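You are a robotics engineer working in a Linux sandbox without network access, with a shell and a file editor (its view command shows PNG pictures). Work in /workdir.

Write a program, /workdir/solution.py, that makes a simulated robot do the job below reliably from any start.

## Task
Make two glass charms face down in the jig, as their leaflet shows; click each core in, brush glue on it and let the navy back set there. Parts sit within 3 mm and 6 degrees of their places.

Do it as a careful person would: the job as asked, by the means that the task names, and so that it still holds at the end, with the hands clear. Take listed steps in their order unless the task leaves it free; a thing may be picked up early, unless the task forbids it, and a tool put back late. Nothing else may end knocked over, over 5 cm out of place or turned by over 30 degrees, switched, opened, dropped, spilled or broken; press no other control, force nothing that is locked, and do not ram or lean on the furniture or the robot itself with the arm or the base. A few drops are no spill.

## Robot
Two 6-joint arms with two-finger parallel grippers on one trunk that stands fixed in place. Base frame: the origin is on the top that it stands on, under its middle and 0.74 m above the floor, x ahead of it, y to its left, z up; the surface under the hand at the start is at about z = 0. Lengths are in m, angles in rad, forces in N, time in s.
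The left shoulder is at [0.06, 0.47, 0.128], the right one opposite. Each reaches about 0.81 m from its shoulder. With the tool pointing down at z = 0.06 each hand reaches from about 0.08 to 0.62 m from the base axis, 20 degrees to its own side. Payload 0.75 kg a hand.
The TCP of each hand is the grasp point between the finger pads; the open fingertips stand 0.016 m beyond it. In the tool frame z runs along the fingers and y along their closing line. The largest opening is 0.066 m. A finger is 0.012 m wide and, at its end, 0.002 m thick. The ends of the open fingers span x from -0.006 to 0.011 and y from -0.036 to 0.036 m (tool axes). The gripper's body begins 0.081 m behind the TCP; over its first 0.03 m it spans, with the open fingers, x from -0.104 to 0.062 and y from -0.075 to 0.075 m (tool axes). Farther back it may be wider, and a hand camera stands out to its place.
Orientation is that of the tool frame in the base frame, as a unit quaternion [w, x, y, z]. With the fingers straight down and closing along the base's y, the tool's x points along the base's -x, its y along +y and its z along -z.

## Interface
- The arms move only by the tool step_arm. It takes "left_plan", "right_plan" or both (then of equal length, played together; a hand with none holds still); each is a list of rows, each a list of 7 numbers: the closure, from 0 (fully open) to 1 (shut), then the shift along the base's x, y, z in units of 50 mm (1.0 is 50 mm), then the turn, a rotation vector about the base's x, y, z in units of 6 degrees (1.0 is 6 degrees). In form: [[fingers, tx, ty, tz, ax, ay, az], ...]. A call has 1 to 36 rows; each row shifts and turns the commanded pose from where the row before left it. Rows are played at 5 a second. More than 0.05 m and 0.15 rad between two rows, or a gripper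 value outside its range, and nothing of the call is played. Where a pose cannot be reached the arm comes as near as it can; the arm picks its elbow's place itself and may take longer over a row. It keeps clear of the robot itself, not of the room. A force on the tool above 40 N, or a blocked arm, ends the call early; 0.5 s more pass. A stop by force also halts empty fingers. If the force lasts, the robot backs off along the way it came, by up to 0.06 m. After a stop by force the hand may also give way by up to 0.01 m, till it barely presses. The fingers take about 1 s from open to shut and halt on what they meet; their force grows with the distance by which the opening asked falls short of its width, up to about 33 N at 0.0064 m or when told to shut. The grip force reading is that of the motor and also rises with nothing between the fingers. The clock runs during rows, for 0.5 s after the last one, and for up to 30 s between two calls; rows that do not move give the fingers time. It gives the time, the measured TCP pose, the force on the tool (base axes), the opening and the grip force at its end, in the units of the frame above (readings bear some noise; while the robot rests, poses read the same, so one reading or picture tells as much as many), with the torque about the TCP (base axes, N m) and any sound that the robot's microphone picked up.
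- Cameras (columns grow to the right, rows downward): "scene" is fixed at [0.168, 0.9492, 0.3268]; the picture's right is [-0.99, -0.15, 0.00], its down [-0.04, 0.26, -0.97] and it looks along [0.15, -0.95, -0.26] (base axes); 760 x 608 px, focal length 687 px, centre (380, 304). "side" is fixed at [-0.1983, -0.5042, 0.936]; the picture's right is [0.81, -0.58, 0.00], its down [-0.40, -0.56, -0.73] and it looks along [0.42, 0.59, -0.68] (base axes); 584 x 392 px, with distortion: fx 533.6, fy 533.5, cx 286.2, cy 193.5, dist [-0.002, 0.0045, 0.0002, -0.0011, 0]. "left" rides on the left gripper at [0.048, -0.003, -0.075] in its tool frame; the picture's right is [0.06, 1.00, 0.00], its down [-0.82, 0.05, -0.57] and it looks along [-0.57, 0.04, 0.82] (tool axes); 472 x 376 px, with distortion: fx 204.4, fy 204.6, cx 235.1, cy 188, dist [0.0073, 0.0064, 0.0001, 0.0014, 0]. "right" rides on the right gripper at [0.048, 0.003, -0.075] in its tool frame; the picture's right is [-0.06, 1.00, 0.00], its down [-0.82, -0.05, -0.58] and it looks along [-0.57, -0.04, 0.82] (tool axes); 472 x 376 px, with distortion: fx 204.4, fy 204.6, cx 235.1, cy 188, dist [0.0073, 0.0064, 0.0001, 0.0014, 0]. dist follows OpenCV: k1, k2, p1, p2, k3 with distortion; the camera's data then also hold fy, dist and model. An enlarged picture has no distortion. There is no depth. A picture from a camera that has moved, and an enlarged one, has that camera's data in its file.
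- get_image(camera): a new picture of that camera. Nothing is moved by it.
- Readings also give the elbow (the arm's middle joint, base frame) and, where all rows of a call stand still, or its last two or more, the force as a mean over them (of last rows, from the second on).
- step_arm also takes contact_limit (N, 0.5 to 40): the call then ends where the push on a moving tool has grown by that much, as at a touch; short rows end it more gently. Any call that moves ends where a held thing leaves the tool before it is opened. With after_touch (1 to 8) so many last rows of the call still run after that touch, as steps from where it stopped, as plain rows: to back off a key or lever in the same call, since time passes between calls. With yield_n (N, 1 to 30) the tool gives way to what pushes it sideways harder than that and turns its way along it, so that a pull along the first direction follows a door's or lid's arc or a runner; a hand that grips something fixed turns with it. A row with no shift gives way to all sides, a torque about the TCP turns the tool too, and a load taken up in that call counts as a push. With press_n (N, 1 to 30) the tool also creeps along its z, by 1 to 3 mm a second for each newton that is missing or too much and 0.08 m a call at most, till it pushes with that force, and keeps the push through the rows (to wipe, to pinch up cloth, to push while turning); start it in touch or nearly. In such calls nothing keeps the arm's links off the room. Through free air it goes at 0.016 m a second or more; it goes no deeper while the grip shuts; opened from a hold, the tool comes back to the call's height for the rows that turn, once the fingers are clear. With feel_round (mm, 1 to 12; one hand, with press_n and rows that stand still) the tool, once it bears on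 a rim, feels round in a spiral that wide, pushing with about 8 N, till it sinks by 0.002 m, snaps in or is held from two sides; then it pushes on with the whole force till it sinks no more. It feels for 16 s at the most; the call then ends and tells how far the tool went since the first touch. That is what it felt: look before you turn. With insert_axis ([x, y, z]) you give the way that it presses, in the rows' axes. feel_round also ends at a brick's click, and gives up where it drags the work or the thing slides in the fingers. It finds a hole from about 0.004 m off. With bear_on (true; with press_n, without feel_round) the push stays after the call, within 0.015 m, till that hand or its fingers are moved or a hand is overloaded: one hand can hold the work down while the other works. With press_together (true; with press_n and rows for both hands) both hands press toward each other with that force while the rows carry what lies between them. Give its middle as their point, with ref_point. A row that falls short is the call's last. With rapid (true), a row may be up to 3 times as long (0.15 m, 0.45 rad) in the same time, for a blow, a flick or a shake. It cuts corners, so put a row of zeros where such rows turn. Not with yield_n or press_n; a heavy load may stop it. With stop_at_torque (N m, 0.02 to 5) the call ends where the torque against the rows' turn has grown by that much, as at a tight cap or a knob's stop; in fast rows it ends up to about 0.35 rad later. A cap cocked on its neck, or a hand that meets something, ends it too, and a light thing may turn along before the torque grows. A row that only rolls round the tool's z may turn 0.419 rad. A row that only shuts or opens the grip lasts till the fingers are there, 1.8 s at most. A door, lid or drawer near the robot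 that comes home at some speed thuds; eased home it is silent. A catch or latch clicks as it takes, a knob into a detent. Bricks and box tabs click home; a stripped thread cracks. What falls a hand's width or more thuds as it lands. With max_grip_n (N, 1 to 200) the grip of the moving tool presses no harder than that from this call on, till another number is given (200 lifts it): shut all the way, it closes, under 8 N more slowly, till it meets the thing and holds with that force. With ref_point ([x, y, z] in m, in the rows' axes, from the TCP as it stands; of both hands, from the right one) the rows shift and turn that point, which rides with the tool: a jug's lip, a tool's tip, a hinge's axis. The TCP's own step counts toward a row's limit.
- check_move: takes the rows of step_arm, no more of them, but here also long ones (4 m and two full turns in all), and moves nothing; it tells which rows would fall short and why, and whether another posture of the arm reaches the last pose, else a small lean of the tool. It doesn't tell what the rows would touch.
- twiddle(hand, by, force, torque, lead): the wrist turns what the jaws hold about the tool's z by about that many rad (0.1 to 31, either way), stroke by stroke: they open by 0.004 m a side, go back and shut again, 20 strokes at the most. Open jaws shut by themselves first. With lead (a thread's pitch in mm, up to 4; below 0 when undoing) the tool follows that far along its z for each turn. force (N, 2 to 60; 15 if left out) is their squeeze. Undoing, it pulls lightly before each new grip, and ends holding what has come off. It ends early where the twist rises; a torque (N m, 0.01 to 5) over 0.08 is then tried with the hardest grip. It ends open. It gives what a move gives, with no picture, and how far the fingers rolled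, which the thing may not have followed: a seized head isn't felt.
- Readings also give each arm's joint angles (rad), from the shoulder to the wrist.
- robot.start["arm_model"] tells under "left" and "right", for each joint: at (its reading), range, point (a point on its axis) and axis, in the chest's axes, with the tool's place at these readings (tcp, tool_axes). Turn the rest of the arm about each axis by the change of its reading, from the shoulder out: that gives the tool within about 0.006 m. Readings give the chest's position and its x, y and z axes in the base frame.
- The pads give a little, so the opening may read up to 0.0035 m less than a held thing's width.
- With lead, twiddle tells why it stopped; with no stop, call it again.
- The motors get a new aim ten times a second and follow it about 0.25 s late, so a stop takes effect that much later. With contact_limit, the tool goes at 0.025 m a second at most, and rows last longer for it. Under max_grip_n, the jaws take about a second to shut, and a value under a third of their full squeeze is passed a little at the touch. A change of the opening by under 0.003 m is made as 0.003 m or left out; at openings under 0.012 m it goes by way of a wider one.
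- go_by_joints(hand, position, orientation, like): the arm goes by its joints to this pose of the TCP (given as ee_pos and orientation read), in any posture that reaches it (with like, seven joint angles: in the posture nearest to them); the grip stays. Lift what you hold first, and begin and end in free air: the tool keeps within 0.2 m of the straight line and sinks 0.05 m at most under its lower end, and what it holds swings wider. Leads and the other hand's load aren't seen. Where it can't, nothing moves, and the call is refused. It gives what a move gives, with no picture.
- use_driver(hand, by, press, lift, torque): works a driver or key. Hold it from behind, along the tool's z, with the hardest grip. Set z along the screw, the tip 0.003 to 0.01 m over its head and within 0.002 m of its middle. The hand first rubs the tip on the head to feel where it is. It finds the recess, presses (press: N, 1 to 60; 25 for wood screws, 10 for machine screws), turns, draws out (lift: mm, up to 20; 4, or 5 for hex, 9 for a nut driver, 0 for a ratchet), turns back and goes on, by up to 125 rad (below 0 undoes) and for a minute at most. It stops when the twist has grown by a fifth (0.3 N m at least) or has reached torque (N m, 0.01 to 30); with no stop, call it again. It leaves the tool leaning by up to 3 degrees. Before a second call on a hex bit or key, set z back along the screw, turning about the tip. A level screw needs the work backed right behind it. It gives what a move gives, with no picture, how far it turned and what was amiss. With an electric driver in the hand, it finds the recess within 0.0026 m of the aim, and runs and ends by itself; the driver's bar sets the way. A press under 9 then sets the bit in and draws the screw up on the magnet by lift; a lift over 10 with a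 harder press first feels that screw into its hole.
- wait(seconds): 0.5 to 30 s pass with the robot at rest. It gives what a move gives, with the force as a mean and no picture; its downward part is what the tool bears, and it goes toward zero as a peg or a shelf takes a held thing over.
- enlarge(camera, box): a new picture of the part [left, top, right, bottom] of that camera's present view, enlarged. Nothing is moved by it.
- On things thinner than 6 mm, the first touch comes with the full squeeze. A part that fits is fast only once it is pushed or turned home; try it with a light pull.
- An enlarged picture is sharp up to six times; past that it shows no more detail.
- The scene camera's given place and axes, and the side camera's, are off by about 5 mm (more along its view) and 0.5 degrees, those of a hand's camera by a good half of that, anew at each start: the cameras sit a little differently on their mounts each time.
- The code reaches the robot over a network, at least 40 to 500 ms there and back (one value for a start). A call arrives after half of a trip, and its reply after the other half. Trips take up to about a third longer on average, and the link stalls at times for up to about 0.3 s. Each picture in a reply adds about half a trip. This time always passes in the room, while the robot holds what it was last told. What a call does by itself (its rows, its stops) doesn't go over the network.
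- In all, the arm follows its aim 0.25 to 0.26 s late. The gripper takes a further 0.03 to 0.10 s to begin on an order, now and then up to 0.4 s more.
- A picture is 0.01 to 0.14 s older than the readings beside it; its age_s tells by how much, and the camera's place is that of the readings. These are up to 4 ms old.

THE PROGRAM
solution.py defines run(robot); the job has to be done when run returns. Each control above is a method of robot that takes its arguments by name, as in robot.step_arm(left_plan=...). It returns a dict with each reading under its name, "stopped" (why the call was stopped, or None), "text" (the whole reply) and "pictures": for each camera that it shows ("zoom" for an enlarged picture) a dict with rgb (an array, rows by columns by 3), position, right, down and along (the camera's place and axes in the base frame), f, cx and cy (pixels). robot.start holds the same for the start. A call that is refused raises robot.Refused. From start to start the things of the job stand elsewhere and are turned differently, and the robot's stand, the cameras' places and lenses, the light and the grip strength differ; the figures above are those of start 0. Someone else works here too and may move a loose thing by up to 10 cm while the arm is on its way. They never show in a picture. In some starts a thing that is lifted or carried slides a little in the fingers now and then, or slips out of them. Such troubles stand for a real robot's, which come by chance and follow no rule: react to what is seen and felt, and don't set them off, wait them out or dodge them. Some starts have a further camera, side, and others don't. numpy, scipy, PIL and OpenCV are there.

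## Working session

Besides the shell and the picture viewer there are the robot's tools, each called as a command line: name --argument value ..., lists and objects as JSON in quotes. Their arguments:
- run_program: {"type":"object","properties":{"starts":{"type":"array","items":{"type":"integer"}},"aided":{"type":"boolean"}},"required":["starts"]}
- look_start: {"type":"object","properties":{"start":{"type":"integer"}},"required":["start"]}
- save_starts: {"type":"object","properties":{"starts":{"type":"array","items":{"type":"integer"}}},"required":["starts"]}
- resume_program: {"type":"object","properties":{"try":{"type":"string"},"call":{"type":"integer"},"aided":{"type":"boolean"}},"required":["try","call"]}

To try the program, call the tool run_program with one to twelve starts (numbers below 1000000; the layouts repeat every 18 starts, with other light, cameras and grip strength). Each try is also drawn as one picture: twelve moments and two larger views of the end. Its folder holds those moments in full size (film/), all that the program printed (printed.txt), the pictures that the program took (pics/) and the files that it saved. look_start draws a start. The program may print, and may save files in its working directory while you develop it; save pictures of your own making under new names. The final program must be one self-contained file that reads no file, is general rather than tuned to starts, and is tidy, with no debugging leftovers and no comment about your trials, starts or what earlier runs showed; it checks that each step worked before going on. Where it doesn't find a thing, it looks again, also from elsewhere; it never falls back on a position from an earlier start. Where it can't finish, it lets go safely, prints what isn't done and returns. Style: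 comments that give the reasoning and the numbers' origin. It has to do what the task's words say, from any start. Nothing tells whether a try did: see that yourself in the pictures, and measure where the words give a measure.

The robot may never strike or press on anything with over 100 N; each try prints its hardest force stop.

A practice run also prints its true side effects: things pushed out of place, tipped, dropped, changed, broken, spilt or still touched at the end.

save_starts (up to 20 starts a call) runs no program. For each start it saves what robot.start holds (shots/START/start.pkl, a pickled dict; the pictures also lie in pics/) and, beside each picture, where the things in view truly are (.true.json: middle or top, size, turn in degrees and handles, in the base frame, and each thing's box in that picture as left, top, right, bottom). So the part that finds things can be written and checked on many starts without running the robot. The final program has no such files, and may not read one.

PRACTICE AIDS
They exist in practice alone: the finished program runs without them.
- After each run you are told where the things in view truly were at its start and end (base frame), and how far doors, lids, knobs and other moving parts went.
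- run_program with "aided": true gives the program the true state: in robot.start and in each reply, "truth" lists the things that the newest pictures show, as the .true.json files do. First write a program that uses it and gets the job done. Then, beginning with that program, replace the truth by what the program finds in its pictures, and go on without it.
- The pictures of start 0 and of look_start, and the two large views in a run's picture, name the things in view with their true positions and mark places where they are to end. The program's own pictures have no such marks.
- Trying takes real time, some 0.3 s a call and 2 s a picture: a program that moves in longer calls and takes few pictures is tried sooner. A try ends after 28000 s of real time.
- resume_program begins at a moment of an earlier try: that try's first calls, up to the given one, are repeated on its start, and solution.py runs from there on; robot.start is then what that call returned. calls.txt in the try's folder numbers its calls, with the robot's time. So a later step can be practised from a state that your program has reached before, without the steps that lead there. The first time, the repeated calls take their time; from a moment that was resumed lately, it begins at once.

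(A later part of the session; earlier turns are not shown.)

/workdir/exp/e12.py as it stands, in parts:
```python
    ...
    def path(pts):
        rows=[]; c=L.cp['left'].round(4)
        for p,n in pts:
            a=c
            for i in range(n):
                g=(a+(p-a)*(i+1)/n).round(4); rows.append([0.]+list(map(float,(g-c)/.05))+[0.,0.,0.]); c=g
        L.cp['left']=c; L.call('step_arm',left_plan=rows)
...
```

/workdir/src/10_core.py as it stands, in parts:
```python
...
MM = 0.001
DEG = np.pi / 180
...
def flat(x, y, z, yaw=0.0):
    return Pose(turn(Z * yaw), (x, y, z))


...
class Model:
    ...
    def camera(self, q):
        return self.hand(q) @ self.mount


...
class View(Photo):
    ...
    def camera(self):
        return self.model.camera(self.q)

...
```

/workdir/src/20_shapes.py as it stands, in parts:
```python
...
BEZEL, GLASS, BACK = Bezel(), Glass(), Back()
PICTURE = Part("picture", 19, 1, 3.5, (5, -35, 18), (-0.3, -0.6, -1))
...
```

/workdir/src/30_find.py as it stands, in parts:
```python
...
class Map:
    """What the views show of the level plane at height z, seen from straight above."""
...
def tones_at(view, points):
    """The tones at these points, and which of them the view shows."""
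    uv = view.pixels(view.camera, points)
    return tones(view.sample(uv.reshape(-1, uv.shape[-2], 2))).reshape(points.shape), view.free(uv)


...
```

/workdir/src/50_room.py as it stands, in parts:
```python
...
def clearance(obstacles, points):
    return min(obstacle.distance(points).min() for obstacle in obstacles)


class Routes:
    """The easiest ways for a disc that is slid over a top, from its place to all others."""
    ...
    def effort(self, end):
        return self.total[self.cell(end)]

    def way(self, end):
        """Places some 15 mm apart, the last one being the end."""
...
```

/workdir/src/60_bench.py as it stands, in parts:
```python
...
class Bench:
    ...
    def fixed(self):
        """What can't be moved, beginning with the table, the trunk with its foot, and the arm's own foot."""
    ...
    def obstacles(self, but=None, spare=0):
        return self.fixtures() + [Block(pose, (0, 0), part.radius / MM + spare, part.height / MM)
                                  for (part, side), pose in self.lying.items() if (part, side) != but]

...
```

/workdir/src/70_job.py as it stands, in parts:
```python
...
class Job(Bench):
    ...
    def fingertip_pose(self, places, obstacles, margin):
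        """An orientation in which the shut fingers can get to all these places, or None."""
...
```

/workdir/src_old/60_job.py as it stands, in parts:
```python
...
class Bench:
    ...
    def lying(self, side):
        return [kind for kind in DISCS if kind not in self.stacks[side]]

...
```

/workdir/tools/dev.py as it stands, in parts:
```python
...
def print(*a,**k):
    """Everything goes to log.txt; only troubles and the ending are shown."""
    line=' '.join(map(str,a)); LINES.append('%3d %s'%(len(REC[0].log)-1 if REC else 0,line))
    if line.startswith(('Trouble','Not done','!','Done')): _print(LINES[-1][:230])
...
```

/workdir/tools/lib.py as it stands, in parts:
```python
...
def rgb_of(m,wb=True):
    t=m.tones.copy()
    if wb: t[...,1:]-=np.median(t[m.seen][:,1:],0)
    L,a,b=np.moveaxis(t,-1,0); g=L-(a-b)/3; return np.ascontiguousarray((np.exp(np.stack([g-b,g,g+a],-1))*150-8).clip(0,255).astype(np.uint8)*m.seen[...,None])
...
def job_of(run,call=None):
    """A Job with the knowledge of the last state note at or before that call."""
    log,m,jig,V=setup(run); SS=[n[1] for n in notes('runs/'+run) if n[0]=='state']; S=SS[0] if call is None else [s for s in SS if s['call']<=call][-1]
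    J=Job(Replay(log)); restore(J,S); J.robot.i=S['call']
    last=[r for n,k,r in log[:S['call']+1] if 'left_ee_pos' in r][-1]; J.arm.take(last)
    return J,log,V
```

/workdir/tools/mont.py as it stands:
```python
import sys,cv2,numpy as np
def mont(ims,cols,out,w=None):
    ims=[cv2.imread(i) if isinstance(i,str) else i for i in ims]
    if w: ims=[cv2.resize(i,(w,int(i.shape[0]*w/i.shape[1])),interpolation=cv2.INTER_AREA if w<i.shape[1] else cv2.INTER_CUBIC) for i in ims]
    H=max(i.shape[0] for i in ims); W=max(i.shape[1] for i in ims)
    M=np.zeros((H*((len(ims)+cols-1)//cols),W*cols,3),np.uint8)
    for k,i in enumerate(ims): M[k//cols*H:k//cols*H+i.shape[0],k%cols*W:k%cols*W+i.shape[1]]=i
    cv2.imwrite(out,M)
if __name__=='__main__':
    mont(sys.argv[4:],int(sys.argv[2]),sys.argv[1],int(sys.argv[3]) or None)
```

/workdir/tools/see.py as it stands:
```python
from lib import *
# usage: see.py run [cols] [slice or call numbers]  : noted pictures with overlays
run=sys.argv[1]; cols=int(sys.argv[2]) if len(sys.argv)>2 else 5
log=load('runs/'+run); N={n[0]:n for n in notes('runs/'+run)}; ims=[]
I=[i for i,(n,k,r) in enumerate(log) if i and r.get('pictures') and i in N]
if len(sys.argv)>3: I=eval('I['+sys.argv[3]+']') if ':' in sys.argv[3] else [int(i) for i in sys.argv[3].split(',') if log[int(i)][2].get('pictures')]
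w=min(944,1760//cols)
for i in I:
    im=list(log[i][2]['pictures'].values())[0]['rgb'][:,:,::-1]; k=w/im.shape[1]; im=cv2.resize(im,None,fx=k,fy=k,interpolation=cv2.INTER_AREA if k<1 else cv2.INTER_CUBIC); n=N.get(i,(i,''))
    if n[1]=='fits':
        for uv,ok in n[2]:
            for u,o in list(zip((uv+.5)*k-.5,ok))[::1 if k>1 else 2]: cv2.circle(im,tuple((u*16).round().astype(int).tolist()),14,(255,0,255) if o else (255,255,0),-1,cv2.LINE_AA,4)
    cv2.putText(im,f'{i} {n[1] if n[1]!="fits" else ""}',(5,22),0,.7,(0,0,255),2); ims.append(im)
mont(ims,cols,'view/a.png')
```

```bash
cd /workdir && python tools/drops.py runs/087_* runs/086_* runs/085_* | cut -c1-170; awk '$1>=100' runs/087_start45/log.txt | cut -c1-170 | head -90
```

```text
start35 235 picture -1 F 4 after 5 s row 5  of 15 from [359. -15.  52.] to [354. 119.  62.] jig [296. 165.] (285,199 z24 t0) (350,16 z9 t0)
start45 108 glass 1 F 4 after 6 s row 11 of 13 from [176. 351.  57.] to [312. 183. 109.] jig [291. 161.] (276,283 z18 t159)
start48 157 picture 1 F 4 after 10 s row 8  of 20 from [351. 315.  76.] to [348. 317.  41.] jig [292. 163.] (343,315 z19 t0)
start48 198 picture 1 F 4 after 15 s row 14 of 17 from [197.  86. 136.] to [258. 175.  49.] jig [292. 163.] (216,168 z1 t0)
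start48 365 picture -1 F 4 after 19 s row 16 of 36 from [193.  85. 142.] to [188. 133.  79.] jig [292. 163.] (285,200 z24 t0) (169,120 z1 t0)
start48 515 core 1 F 4 after 6 s row 7  of 7 from [337. 384.  56.] to [317. 182.  76.] jig [292. 163.] (333,219 z10 t27)
start6 172 picture 1 F 4 after 5 s row 7  of 36 from [274. 301.  56.] to [265. 317. 104.] jig [289. 155.] (269,308 z19 t0)
start45 50 picture 1 F 4 after 2 s row 5  of 8 from [270. 302.  18.] to [271. 301.  34.] jig [291. 161.] 
start25 76 picture -1 F 4 after 22 s row 29 of 36 from [197. 457. 146.] to [293.  81.  99.] jig [280. 158.] 
start37 56 picture 1 F 4 after 33 s row 17 of 22 from [198. 236. 121.] to [235. 334.  50.] jig [283. 159.] 
68 2098
101 glass 1 [-0.19  0.39  1.73] 0.97 yaw -32 lean 0
105    pick [ 0.13 -0.42 -0.31]
108 Trouble: the held thing has left the fingers.
112    nest [-0.    0.15  0.16] 0.87 [-0.1  -0.98] 0.96
112    in bezel 0.37 0.57
112 Trouble: the left glass isn't in the bezel.
116   examine glass [314.36 183.79  11.04] 27 0.36 
128 board 1 [-0.03  0.09 -0.  ] 0
128 board -1 [-0.17 -0.06  0.  ] 0
130   ring [292.78 111.47   3.  ] 0.7
134   examine glass [294.67 120.22   4.87] 2 0.96 
134   ring [289.98 211.57  20.  ] 0.42
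138   examine glass [290.6  203.72  18.44] 18 0.68 
138   ring [290.68 131.77  20.  ] 0.42
142   examine glass [291.6  124.04  24.85] 25 0.68 
142   ring [294.88 191.97   3.  ] 0.41
146   examine glass [291.85 200.74  13.91] 9 0.74 
148   ring [300.5 204.3   3. ] 0.59
152   examine glass [291.17 197.05   6.45] 4 0.67 
152   ring [302.6 118.9   3. ] 0.48
154   ring [281.6 286.1  11. ] 0.86
158   examine glass [280.93 286.28  16.33] 21 0.97 
162 glass 1 [-0.52 -0.21  1.37] 0.99 yaw -12 lean -5
165    pick [ 0.18  0.16 -0.21]
171    held [ 0.07 -0.09 -0.44] 0.8 0.94
171    nest [-0.27  0.1   0.53] 0.91 [ 0.01 -1.  ] 0.96
178    lay [  0.44   0.26 -13.16]
183    nest [-0.02  0.08  0.36] 0.86 [-0.23  0.51] 0.96
183    in bezel 0.91 0.91
183    inspect tab 0 0 TRUE gla(285,200 y58 t180 z28) bra(294,197 y-109 t0 z28)
183    disc at [ 0.35 -0.31  0.  ] 0
183    tab -18
193 Trouble: the left bezel lay askew.
196    nest [-0.19  0.03  0.38] 0.94 [-0.12 -0.83] 0.94
196    in bezel 0.88 0.88
196    inspect tab 0 0 TRUE gla(285,199 y74 t180 z28) bra(294,199 y-92 t0 z28)
196    disc at [ 0.39 -0.12  0.  ] 0
196    tab -2
200 glass -1 [0.03 0.23 0.62] 1.0 yaw -56 lean 10
206    pick [-0.    0.03  0.46]
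212    held [ 0.37 -0.11 -0.35] 0.4 0.91
212    nest [0.13 0.56 0.51] 0.84 [-0.76 -0.12] 0.93
218    lay [ -0.3   -0.12 -15.13]
223    nest [-0.09  0.3   0.17] 0.91 [-0.72 -0.01] 0.98
223    in bezel 0.86 0.86
223    inspect tab 0 0 TRUE bra(294,120 y-89 t0 z28) gla(284,120 y-90 t0 z23)
223    disc at [ 0.02 -0.29  0.  ] 0
223    tab 1
227 picture 1 [-0.51 -7.74 -0.21] 0.33 yaw -32 lean 0
227 Trouble: the left picture isn't where it was.
231   examine picture [268.86 295.65   7.86] 30 0.42 
243 board 1 [-0.07  0.26  0.  ] 0
243 board -1 [-0.26  0.15 -0.  ] 0
245   ring [261.18 377.45   3.  ] 0.57
249   examine picture [253.59 370.07  21.39] 1 1.0 
249   ring [269.58 295.55   3.  ] 0.47
253   examine picture [264.93 294.7   18.75] 32 0.42 
253   ring [331.18 392.15   3.  ] 0.46
257   examine picture [325.21 385.66   6.03] 25 0.52 flipped
257   ring [297.58 193.35  11.  ] 0.44
261   examine picture [296.28 200.34   3.03] 6 0.93 
263   ring [350.2 319.    3. ] 0.53
267   examine picture [340.14 318.    17.38] 0 0.9 flipped
267   ring [301.2 181.8   3. ] 0.47
269   ring [259.2 361.6   3. ] 0.6
273   examine picture [253.78 369.95  21.65] 2 1.0 
273   ring [234.  435.8   3. ] 0.59
277   examine picture [233.9  435.95   1.54] 1 1.0 
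281   table edge [-100.    236.05    0.  ] 0 0.9
281 Not done, because there is no room to slide a disc: spin, laying the left picture, spin, laying the right picture, spin, laying the left core, clicking the left core 
```

```bash
cd /workdir && awk '$1>=232' runs/087_start35/log.txt | cut -c1-170 | head -50; python tools/see.py 087_start35 4 239,243,279,303,324,342,371,389
```

```text
232    pick [ 0.08  0.11 -0.5 ]
235 Trouble: the held thing has left the fingers.
239    nest [0.03 0.36 0.47] 0.89 [-0.08 -0.76] 0.91
239    in bezel 1.0 1.0
239 Trouble: the right picture isn't in the bezel.
243   examine picture [354.9  117.74   0.45] 1 0.15 
255 board 1 [-0.1  -0.13  0.  ] 0
255 board -1 [ 0.11  0.05 -0.  ] 0
257   ring [361.84  22.81  11.  ] 0.69
261   examine picture [362.62  22.06   9.15] 1 1.0 
267   slide from [ 2.37 -2.05 -3.21] by [ 17.54 -12.92   0.  ]
268    slid [-8.58  0.59 -0.04] -0.0
269    slid [-5.14 -1.83 -0.41] -0.1
270    slid [-1.22 -2.11 -0.03] -0.1
271    slid [-0.74 -1.91 -0.06] -0.3
272    slid [-0.45 -1.71 -0.16] -0.1
273    back by [-9.49 -8.51 -0.  ] now [ 0.41  2.26 -0.08]
279 picture -1 [-1.21  3.01  0.7 ] 1.0 yaw 93 lean 0
279 Trouble: the edge isn't seen clearly.
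284   examine picture [378.61  10.46   9.28] 1 1.0 
294   slide from [ 0.65 -2.9  -3.  ] by [ 1.6  -1.35  0.  ]
295    slid [-1.6   1.18  0.09] -0.2
296    slid [-0.57 -0.61 -0.21] -0.2
297    back by [-1.54  0.06 -0.  ] now [ 0.24 -0.52 -0.18]
303 picture -1 [ 0.4  -1.24  0.76] 1.0 yaw 93 lean 0
303 Trouble: the edge isn't seen clearly.
308   examine picture [380.     7.44   9.4 ] 1 1.0 
314   slide from [-0.26 -1.92 -3.19] by [0.09 1.72 0.  ]
315    slid [-0.1  -1.77 -0.21] -0.0
316    slid [-0.31 -1.57 -0.11] 0.2
317    slid [-1.22  0.29 -0.1 ] 0.1
318    back by [-1.54 -2.04 -0.  ] now [-0.12  0.19 -0.02]
324 picture -1 [ 0.94 -0.93  0.62] 1.0 yaw 93 lean 0
324 Trouble: the edge isn't seen clearly.
329   examine picture [379.88   8.63   9.29] 1 1.0 
335   slide from [ 0.67 -1.39 -3.03] by [0.26 0.51 0.  ]
336    back by [0. 0. 0.] now [0. 0. 0.]
342 picture -1 [-0.15 -0.22  0.93] 1.0 yaw 93 lean 0
342 Trouble: the edge isn't seen clearly.
347   examine picture [380.03   8.37   9.03] 1 1.0 
359   slide from [ 1.49 -2.35 -3.14] by [0.19 0.73 0.  ]
360    slid [-0.39 -0.84  0.  ] -0.0
361    slid [-0.35 -0.9   0.02] -0.0
362    slid [-0.45 -0.9   0.02] -0.0
363    slid [-0.45 -0.8   0.02] -0.0
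364    slid [-0.97  0.02  0.11] -0.0
365    back by [-2.24 -2.59  0.  ] now [-0.02  0.13  0.1 ]
371 picture -1 [ 0.03 -0.36  0.67] 1.0 yaw 93 lean 0
371 Trouble: the edge isn't seen clearly.
376   examine picture [379.69   8.91   9.17] 1 1.0 
```

View /workdir/view/a.png

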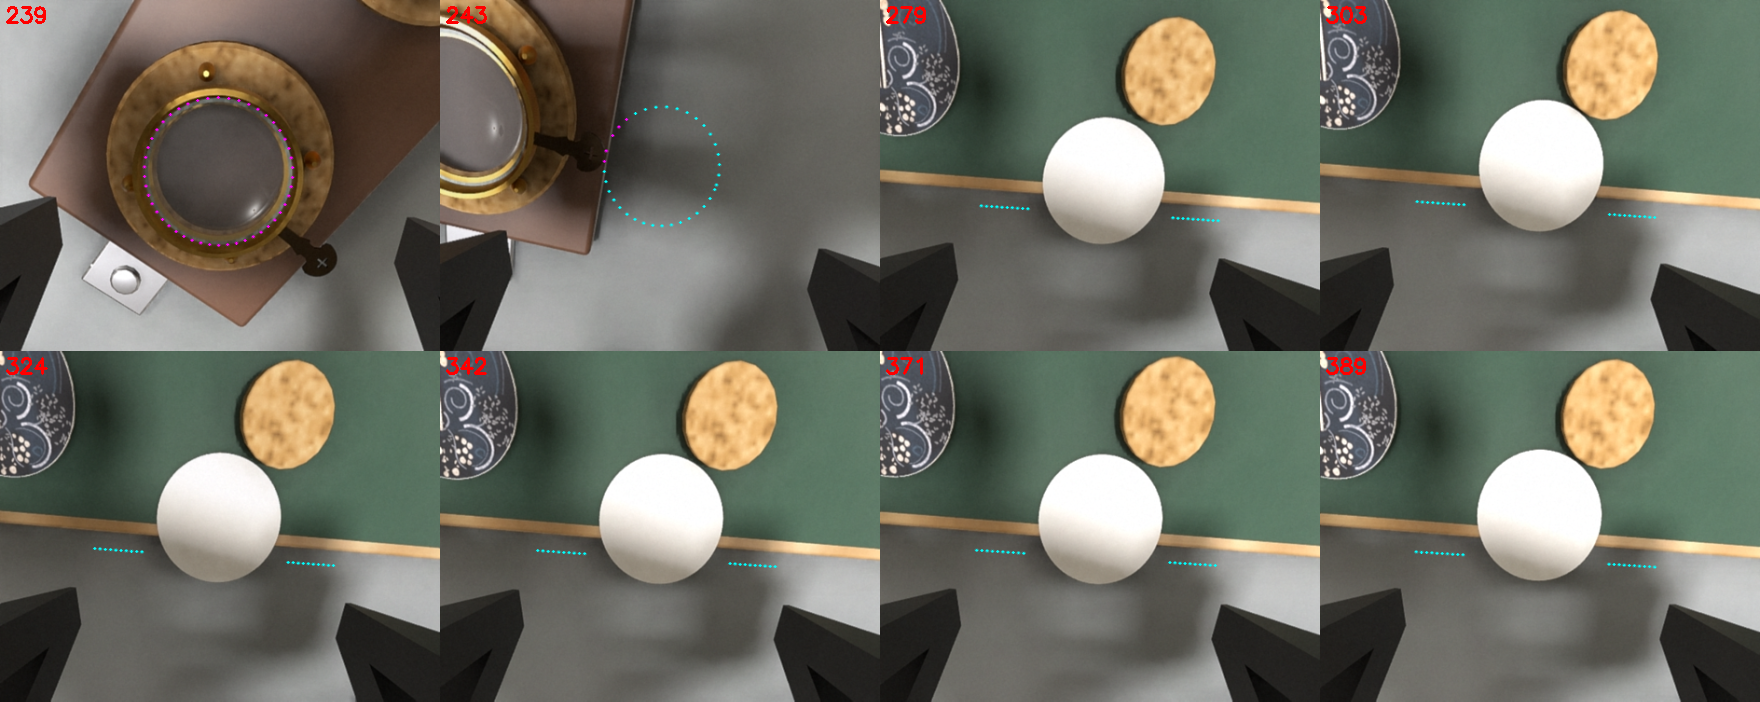

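```bash
cd /workdir && cat > tools/tabmap.py <<'E'
from lib import *
ims=[]
for run in sys.argv[1:]:
    run=run.replace('runs/',''); J,log,V=job_of(run)
    vs=[v for i,v in sorted(V.items())[:6]]
    m=Map(vs,0,(-.15,-.3),(.65,.85),2*MM); im=rgb_of(m)
    for y in np.arange(-.2,.81,.1): cv2.putText(im,'%d'%round(y*1e3),(int((y+.3)/.002)-10,12),0,.35,(0,0,255),1); im[:,int((y+.3)/.002)][::6]=(0,0,255)
    for x in np.arange(-.1,.61,.1): im[int((x+.15)/.002)][::6]=(0,0,255)
    ims.append(im)
mont(ims,3,'view/a.png')
E
python tools/tabmap.py runs/087_start{45,35,54,6,48} runs/080_start72
```

```text
(no output)
```

View /workdir/view/a.png

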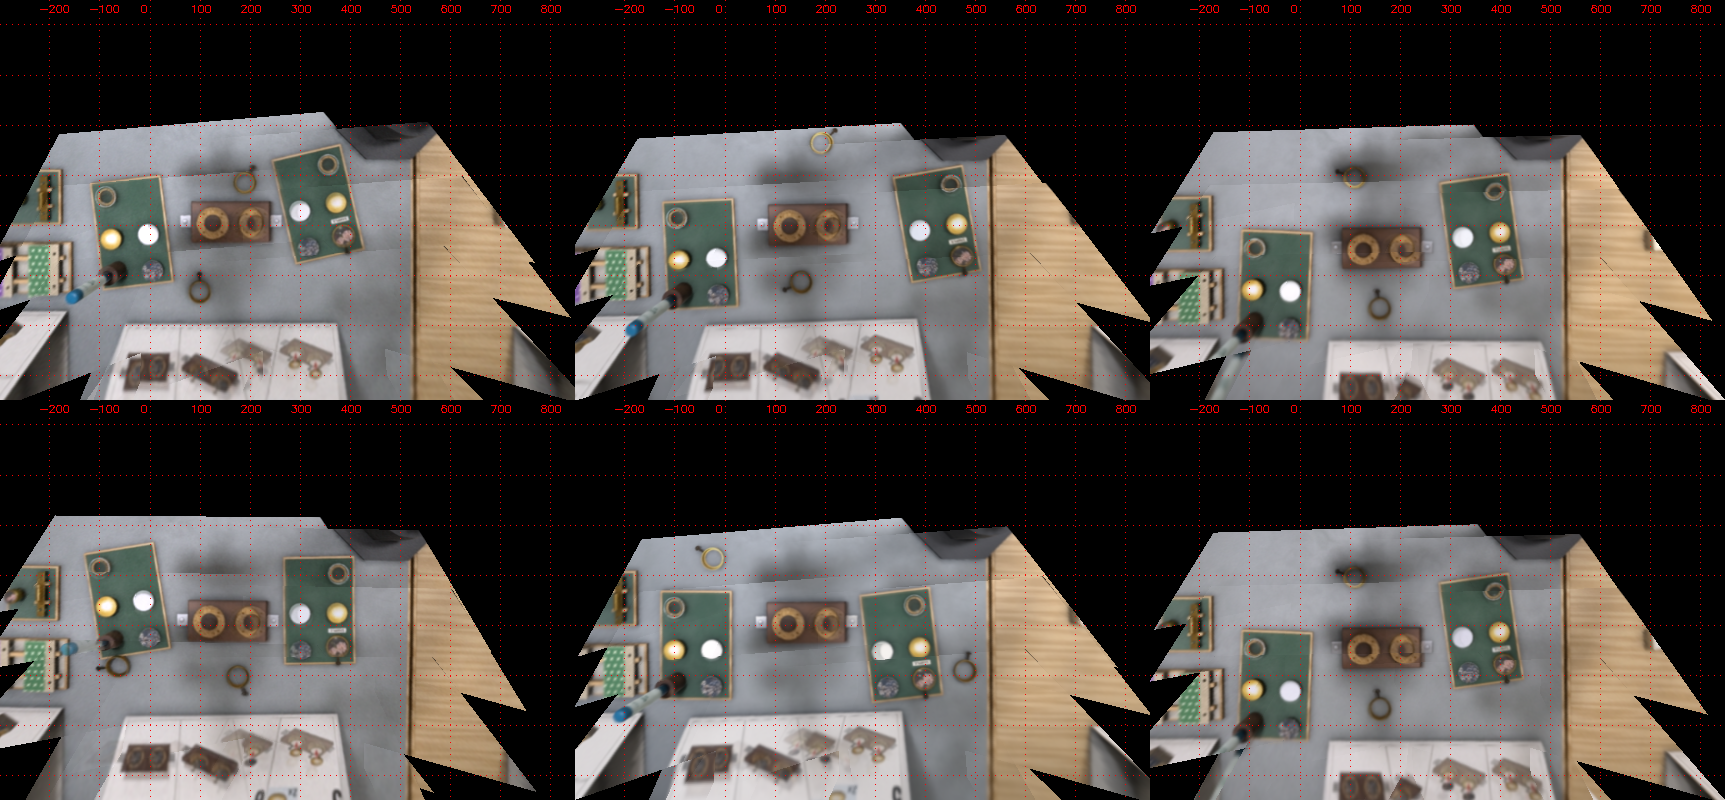

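```bash
cd /workdir && cat > tools/woodz.py <<'E'
from lib import *
for run in sys.argv[1:]:
    run=run.replace('runs/',''); J,log,V=job_of(run)
    vs=[v for i,v in sorted(V.items())[:6]]; out=[]
    Zs=np.r_[np.arange(-80,41,4),-150,-300,-740]
    for z in Zs:
        M=[]
        for k in(2,3,4):
            v=vs[k]; m=Map([v],0,(0,0),(.01,.01),5*MM); xs,ys=np.arange(.25,.45,.002),np.arange(.545,.62,.002)
            P=np.stack(np.meshgrid(xs,ys,[0],indexing='ij'),-1)[:,:,0]; c=vs[3].camera.p; P=c+(P-c)*(c[2]-z*MM)/c[2]
            t,f=tones_at(v,P); t=t[...,0]; M.append((t-cv2.GaussianBlur(t,(0,0),5),f))
        cc=[]
        for a in(0,2):
            f=M[a][1]&M[1][1]; cc.append(np.corrcoef(M[a][0][f],M[1][0][f])[0,1] if f.sum()>200 else 0)
        out.append(np.mean(cc))
    out=np.array(out); print(run,Zs[out.argmax()],out.max().round(2),out[8:24])
E
python tools/woodz.py runs/087_start{45,35,54,6,48}; python - <<'E'
import cv2,glob,sys
sys.path.insert(0,'/workdir/tools')
from mont import mont
fs=['/workdir/runs/087_start%d/pics/000_scene.png'%s for s in(35,6,45,54)]
mont([cv2.imread(f) for f in fs],2,'/workdir/view/a.png')
E
```

```text
087_start45 0 0.01 [-0.2  -0.23 -0.25 -0.27 -0.27 -0.27 -0.25 -0.21 -0.17 -0.11 -0.06 -0.01  0.01  0.01 -0.02 -0.08]
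087_start35 0 0.18 [-0.18 -0.21 -0.24 -0.24 -0.23 -0.2  -0.15 -0.1  -0.02  0.06  0.13  0.17  0.18  0.14  0.07 -0.02]
087_start54 0 0.15 [-0.23 -0.26 -0.29 -0.31 -0.32 -0.3  -0.26 -0.18 -0.1   0.    0.08  0.14  0.15  0.12  0.04 -0.05]
087_start6 4 0.06 [-0.32 -0.34 -0.36 -0.37 -0.36 -0.34 -0.31 -0.26 -0.2  -0.13 -0.06  0.    0.04  0.06  0.04 -0.  ]
087_start48 0 0.01 [-0.15 -0.18 -0.2  -0.21 -0.22 -0.21 -0.2  -0.17 -0.11 -0.07 -0.03 -0.    0.01 -0.02 -0.07 -0.14]
```

View /workdir/view/a.png

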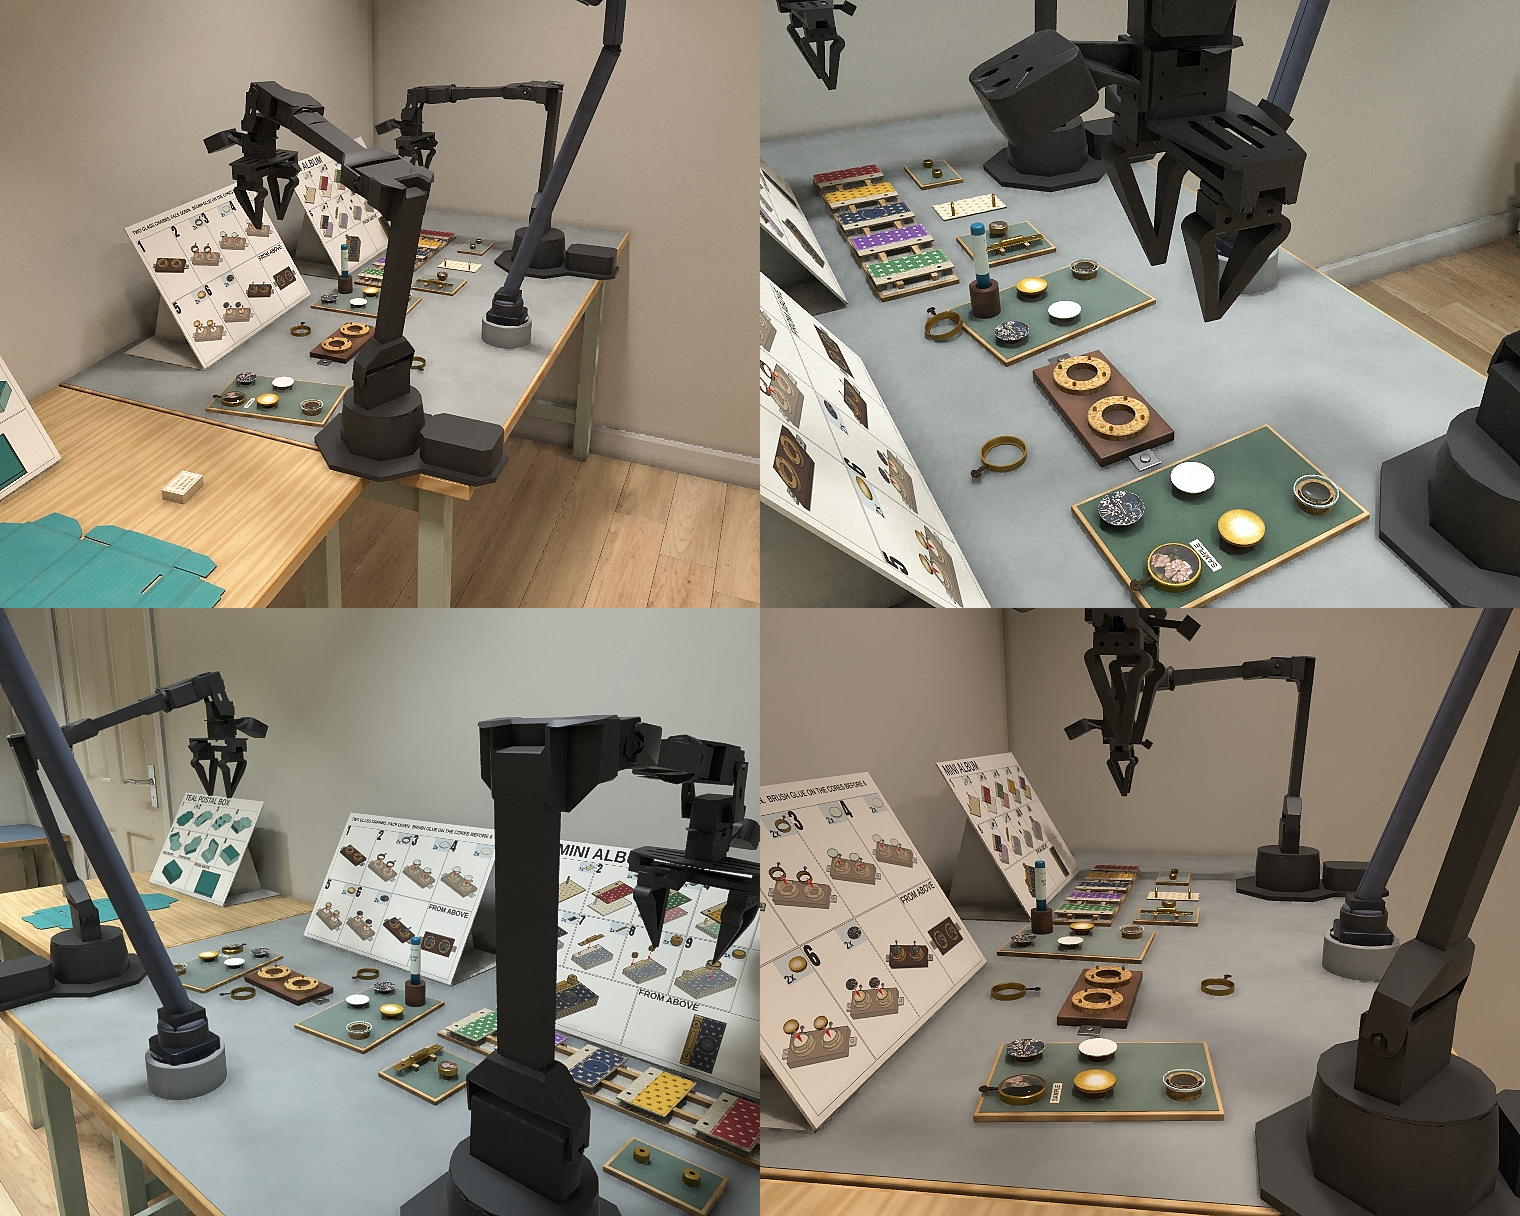

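```bash
cd /workdir && cat > tools/legs.py <<'E'
from lib import *
import time
J,log,V=job_of('087_start45'); J.table_edge=flat(-.1,.236,0); J.stacks={1:[BEZEL,GLASS],-1:[BEZEL,GLASS]}
for k in list(J.lying):
    if k[0] in(BEZEL,GLASS): del J.lying[k]
key=(PICTURE,1); print({s:b.p for s,b in J.boards.items()},J.jig.p)
for start in([.234,.436,0],[.33,.48,0],[.41,.3,0],[.40,.16,0],[.30,-.15,0],[.43,0,0]):
    start=np.array(start); J.lying[key]=flat(*start); obstacles=J.obstacles(but=key); firm=J.fixed()
    routes=Routes(start,.019,firm,obstacles); end=J.table_edge@(15*MM*X); way=routes.way(end); print('start',start,'effort',routes.effort(end),'whole',J.fingertip_pose(list(np.vstack([start,way])+4*MM*Z),firm,1*MM) is not None)
    out=[]
    for p in way:
        t=J.fingertip_pose([p+4*MM*Z],firm,1*MM); out.append('(%d,%d %s c%d)'%(*p[:2]*1e3,'-' if t is None else '%d/%d'%(np.arctan2(-t[0][0,1],t[0][1,1])/DEG,-np.arcsin(t[0][2,0])/DEG),clearance(obstacles,p+2*MM*Z)*1e3))
    print(' '.join(out))
E
python tools/legs.py
```

```text
{1: array([0.26, 0.33, 0.  ]), -1: array([ 0.31, -0.03,  0.  ])} [0.29 0.16 0.  ]
start [0.23 0.44 0.  ] effort 852.2757962481174 whole False
(247,448 -6/0 c2) (259,460 -2/0 c2) (271,472 0/0 c2) (282,484 3/0 c2) (294,496 6/0 c2) (300,508 8/0 c2) (300,520 11/0 c2) (301,532 14/0 c2) (301,544 17/0 c2) (301,556 19/0 c2) (301,568 22/0 c2) (301,580 24/0 c2) (301,592 26/0 c2) (300,601 28/0 c2) (300,431 -9/0 c2) (294,-109 -67/14 c2) (282,-184 -71/35 c2) (271,-172 -71/29 c2) (259,-161 -72/25 c2) (247,-150 -73/25 c2) (235,-146 -74/20 c2) (223,-145 -75/20 c2) (211,-145 -76/20 c2) (199,-139 -77/14 c2) (187,-127 -78/14 c2) (177,-115 -78/10 c2) (175,-103 -78/5 c2) (175,-91 -78/0 c2) (175,-79 -78/0 c2) (175,-67 -77/0 c2) (175,-55 -77/0 c2) (174,-43 -77/0 c2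) (174,-31 -77/0 c2) (172,-19 -77/0 c2) (171,-7 -76/0 c2) (169,4 -76/0 c2) (169,16 -76/0 c2) (171,28 -75/0 c2) (175,40 -74/0 c2) (175,52 -74/0 c2) (171,64 -74/0 c2) (164,76 -75/0 c2) (153,88 -76/0 c2) (142,100 -77/0 c2) (130,112 -78/0 c2) (118,124 -80/0 c2) (106,136 -82/0 c2) (94,148 -83/0 c2) (82,160 -85/0 c2) (70,172 -88/0 c2) (58,184 -90/0 c2) (46,196 -92/0 c2) (34,208 -95/0 c2) (22,219 -98/0 c2) (10,230 -101/0 c2) (-1,234 -104/0 c2) (-13,234 -107/0 c2) (-25,235 -110/0 c2) (-37,235 -112/0 c2) (-49,235 -115/0 c2) (-61,235 -117/0 c2) (-73,235 -119/0 c2) (-85,236 -121/0 c2)
start [0.33 0.48 0.  ] effort 800.799624245519 whole False
(316,496 5/0 c2) (305,508 8/0 c2) (301,520 11/0 c2) (301,532 14/0 c2) (301,544 17/0 c2) (301,556 19/0 c2) (301,568 22/0 c2) (301,580 24/0 c2) (301,592 26/0 c2) (300,601 28/0 c2) (300,431 -9/0 c2) (294,-109 -67/14 c2) (282,-184 -71/35 c2) (271,-172 -71/29 c2) (259,-161 -72/25 c2) (247,-150 -73/25 c2) (235,-146 -74/20 c2) (223,-145 -75/20 c2) (211,-145 -76/20 c2) (199,-139 -77/14 c2) (187,-127 -78/14 c2) (177,-115 -78/10 c2) (175,-103 -78/5 c2) (175,-91 -78/0 c2) (175,-79 -78/0 c2) (175,-67 -77/0 c2) (175,-55 -77/0 c2) (174,-43 -77/0 c2) (174,-31 -77/0 c2) (172,-19 -77/0 c2) (171,-7 -76/0 c2) (169,4 -76/0 c2) (169,16 -76/0 c2) (171,28 -75/0 c2) (175,40 -74/0 c2) (175,52 -74/0 c2) (171,64 -74/0 c2) (164,76 -75/0 c2) (153,88 -76/0 c2) (142,100 -77/0 c2) (130,112 -78/0 c2) (118,124 -80/0 c2) (106,136 -82/0 c2) (94,148 -83/0 c2) (82,160 -85/0 c2) (70,172 -88/0 c2) (58,184 -90/0 c2) (46,196 -92/0 c2) (34,208 -95/0 c2) (22,219 -98/0 c2) (10,230 -101/0 c2) (-1,234 -104/0 c2) (-13,234 -107/0 c2) (-25,235 -110/0 c2) (-37,235 -112/0 c2) (-49,235 -115/0 c2) (-61,235 -117/0 c2) (-73,235 -119/0 c2) (-85,236 -121/0 c2)
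start [0.41 0.3  0.  ] effort 740.291502589255 whole False
(402,316 -24/0 c2) (399,328 -22/0 c2) (397,340 -21/0 c2) (394,352 -19/0 c2) (391,364 -17/0 c2) (388,376 -15/0 c2) (385,388 -14/0 c2) (383,400 -12/0 c2) (380,412 -10/0 c2) (377,424 -8/0 c2) (374,436 -6/0 c2) (366,448 -4/0 c2) (354,460 -1/0 c2) (343,472 0/0 c2) (331,484 2/0 c2) (319,496 5/0 c2) (307,508 8/0 c2) (301,520 11/0 c2) (301,532 14/0 c2) (301,544 17/0 c2) (301,556 19/0 c2) (301,568 22/0 c2) (301,580 24/0 c2) (301,592 26/0 c2) (300,601 28/0 c2) (300,431 -9/0 c2) (294,-109 -67/14 c2) (282,-184 -71/35 c2) (271,-172 -71/29 c2) (259,-161 -72/25 c2) (247,-150 -73/25 c2) (235,-146 -74/20 c2) (223,-145 -75/20 c2) (211,-145 -76/20 c2) (199,-139 -77/14 c2) (187,-127 -78/14 c2) (177,-115 -78/10 c2) (175,-103 -78/5 c2) (175,-91 -78/0 c2) (175,-79 -78/0 c2) (175,-67 -77/0 c2) (175,-55 -77/0 c2) (174,-43 -77/0 c2) (174,-31 -77/0 c2) (172,-19 -77/0 c2) (171,-7 -76/0 c2) (169,4 -76/0 c2) (169,16 -76/0 c2) (171,28 -75/0 c2) (175,40 -74/0 c2) (175,52 -74/0 c2) (171,64 -74/0 c2) (164,76 -75/0 c2) (153,88 -76/0 c2) (142,100 -77/0 c2) (130,112 -78/0 c2) (118,124 -80/0 c2) (106,136 -82/0 c2) (94,148 -83/0 c2) (82,160 -85/0 c2) (70,172 -88/0 c2) (58,184 -90/0 c2) (46,196 -92/0 c2) (34,208 -95/0 c2) (22,219 -98/0 c2) (10,230 -101/0 c2) (-1,234 -104/0 c2) (-13,234 -107/0 c2) (-25,235 -110/0 c2) (-37,235 -112/0 c2) (-49,235 -115/0 c2) (-61,235 -117/0 c2) (-73,235 -119/0 c2) (-85,236 -121/0 c2)
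start [0.4  0.16 0.  ] effort 693.2915025892554 whole False
(405,172 -40/0 c2) (405,184 -39/0 c2) (406,196 -38/0 c2) (406,208 -37/0 c2) (406,220 -35/0 c2) (406,232 -34/0 c2) (406,244 -33/0 c2) (406,256 -31/0 c2) (406,268 -30/0 c2) (406,280 -28/0 c2) (405,292 -27/0 c2) (405,304 -25/0 c2) (402,316 -24/0 c2) (399,328 -22/0 c2) (397,340 -21/0 c2) (394,352 -19/0 c2) (391,364 -17/0 c2) (388,376 -15/0 c2) (385,388 -14/0 c2) (383,400 -12/0 c2) (380,412 -10/0 c2) (377,424 -8/0 c2) (374,436 -6/0 c2) (366,448 -4/0 c2) (354,460 -1/0 c2) (343,472 0/0 c2) (331,484 2/0 c2) (319,496 5/0 c2) (307,508 8/0 c2) (301,520 11/0 c2) (301,532 14/0 c2) (301,544 17/0 c2) (301,556 19/0 c2) (301,568 22/0 c2) (301,580 24/0 c2) (301,592 26/0 c2) (300,601 28/0 c2) (300,431 -9/0 c2) (294,-109 -67/14 c2) (282,-184 -71/35 c2) (271,-172 -71/29 c2) (259,-161 -72/25 c2) (247,-150 -73/25 c2) (235,-146 -74/20 c2) (223,-145 -75/20 c2) (211,-145 -76/20 c2) (199,-139 -77/14 c2) (187,-127 -78/14 c2) (177,-115 -78/10 c2) (175,-103 -78/5 c2) (175,-91 -78/0 c2) (175,-79 -78/0 c2) (175,-67 -77/0 c2) (175,-55 -77/0 c2) (174,-43 -77/0 c2) (174,-31 -77/0 c2) (172,-19 -77/0 c2) (171,-7 -76/0 c2) (169,4 -76/0 c2) (169,16 -76/0 c2) (171,28 -75/0 c2) (175,40 -74/0 c2) (175,52 -74/0 c2) (171,64 -74/0 c2) (164,76 -75/0 c2) (153,88 -76/0 c2) (142,100 -77/0 c2) (130,112 -78/0 c2) (118,124 -80/0 c2) (106,136 -82/0 c2) (94,148 -83/0 c2) (82,160 -85/0 c2) (70,172 -88/0 c2) (58,184 -90/0 c2) (46,196 -92/0 c2) (34,208 -95/0 c2) (22,219 -98/0 c2) (10,230 -101/0 c2) (-1,234 -104/0 c2) (-13,234 -107/0 c2) (-25,235 -110/0 c2) (-37,235 -112/0 c2) (-49,235 -115/0 c2) (-61,235 -117/0 c2) (-73,235 -119/0 c2) (-85,236 -121/0 c2)
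start [ 0.3  -0.15  0.  ] effort 198.56428569014565 whole True
(294,-155 -69/29 c2) (282,-166 -70/29 c2) (271,-170 -71/29 c2) (259,-160 -72/25 c2) (247,-150 -73/25 c2) (235,-146 -74/20 c2) (223,-145 -75/20 c2) (211,-145 -76/20 c2) (199,-139 -77/14 c2) (187,-127 -78/14 c2) (177,-115 -78/10 c2) (175,-103 -78/5 c2) (175,-91 -78/0 c2) (175,-79 -78/0 c2) (175,-67 -77/0 c2) (175,-55 -77/0 c2) (174,-43 -77/0 c2) (174,-31 -77/0 c2) (172,-19 -77/0 c2) (171,-7 -76/0 c2) (169,4 -76/0 c2) (169,16 -76/0 c2) (171,28 -75/0 c2) (175,40 -74/0 c2) (175,52 -74/0 c2) (171,64 -74/0 c2) (164,76 -75/0 c2) (153,88 -76/0 c2) (142,100 -77/0 c2) (130,112 -78/0 c2) (118,124 -80/0 c2) (106,136 -82/0 c2) (94,148 -83/0 c2) (82,160 -85/0 c2) (70,172 -88/0 c2) (58,184 -90/0 c2) (46,196 -92/0 c2) (34,208 -95/0 c2) (22,219 -98/0 c2) (10,230 -101/0 c2) (-1,234 -104/0 c2) (-13,234 -107/0 c2) (-25,235 -110/0 c2) (-37,235 -112/0 c2) (-49,235 -115/0 c2) (-61,235 -117/0 c2) (-73,235 -119/0 c2) (-85,236 -121/0 c2)
start [0.43 0.   0.  ] effort 651.1475837820807 whole False
(444,16 -49/10 c2) (455,28 -48/10 c2) (455,40 -62/5 c2) (449,52 -62/0 c2) (441,64 -61/0 c2) (433,76 -46/0 c2) (424,88 -46/0 c2) (414,100 -46/0 c2) (407,112 -45/0 c2) (406,124 -45/0 c2) (406,136 -43/0 c2) (406,148 -42/0 c2) (406,160 -41/0 c2) (406,172 -40/0 c2) (406,184 -39/0 c2) (406,196 -38/0 c2) (406,208 -37/0 c2) (406,220 -35/0 c2) (406,232 -34/0 c2) (406,244 -33/0 c2) (406,256 -31/0 c2) (406,268 -30/0 c2) (406,280 -28/0 c2) (405,292 -27/0 c2) (405,304 -25/0 c2) (402,316 -24/0 c2) (399,328 -22/0 c2) (397,340 -21/0 c2) (394,352 -19/0 c2) (391,364 -17/0 c2) (388,376 -15/0 c2) (385,388 -14/0 c2) (383,400 -12/0 c2) (380,412 -10/0 c2) (377,424 -8/0 c2) (374,436 -6/0 c2) (366,448 -4/0 c2) (354,460 -1/0 c2) (343,472 0/0 c2) (331,484 2/0 c2) (319,496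 5/0 c2) (307,508 8/0 c2) (301,520 11/0 c2) (301,532 14/0 c2) (301,544 17/0 c2) (301,556 19/0 c2) (301,568 22/0 c2) (301,580 24/0 c2) (301,592 26/0 c2) (300,601 28/0 c2) (300,431 -9/0 c2) (294,-109 -67/14 c2) (282,-184 -71/35 c2) (271,-172 -71/29 c2) (259,-161 -72/25 c2) (247,-150 -73/25 c2) (235,-146 -74/20 c2) (223,-145 -75/20 c2) (211,-145 -76/20 c2) (199,-139 -77/14 c2) (187,-127 -78/14 c2) (177,-115 -78/10 c2) (175,-103 -78/5 c2) (175,-91 -78/0 c2) (175,-79 -78/0 c2) (175,-67 -77/0 c2) (175,-55 -77/0 c2) (174,-43 -77/0 c2) (174,-31 -77/0 c2) (172,-19 -77/0 c2) (171,-7 -76/0 c2) (169,4 -76/0 c2) (169,16 -76/0 c2) (171,28 -75/0 c2) (175,40 -74/0 c2) (175,52 -74/0 c2) (171,64 -74/0 c2) (164,76 -75/0 c2) (153,88 -76/0 c2) (142,100 -77/0 c2) (130,112 -78/0 c2) (118,124 -80/0 c2) (106,136 -82/0 c2) (94,148 -83/0 c2) (82,160 -85/0 c2) (70,172 -88/0 c2) (58,184 -90/0 c2) (46,196 -92/0 c2) (34,208 -95/0 c2) (22,219 -98/0 c2) (10,230 -101/0 c2) (-1,234 -104/0 c2) (-13,234 -107/0 c2) (-25,235 -110/0 c2) (-37,235 -112/0 c2) (-49,235 -115/0 c2) (-61,235 -117/0 c2) (-73,235 -119/0 c2) (-85,236 -121/0 c2)
```

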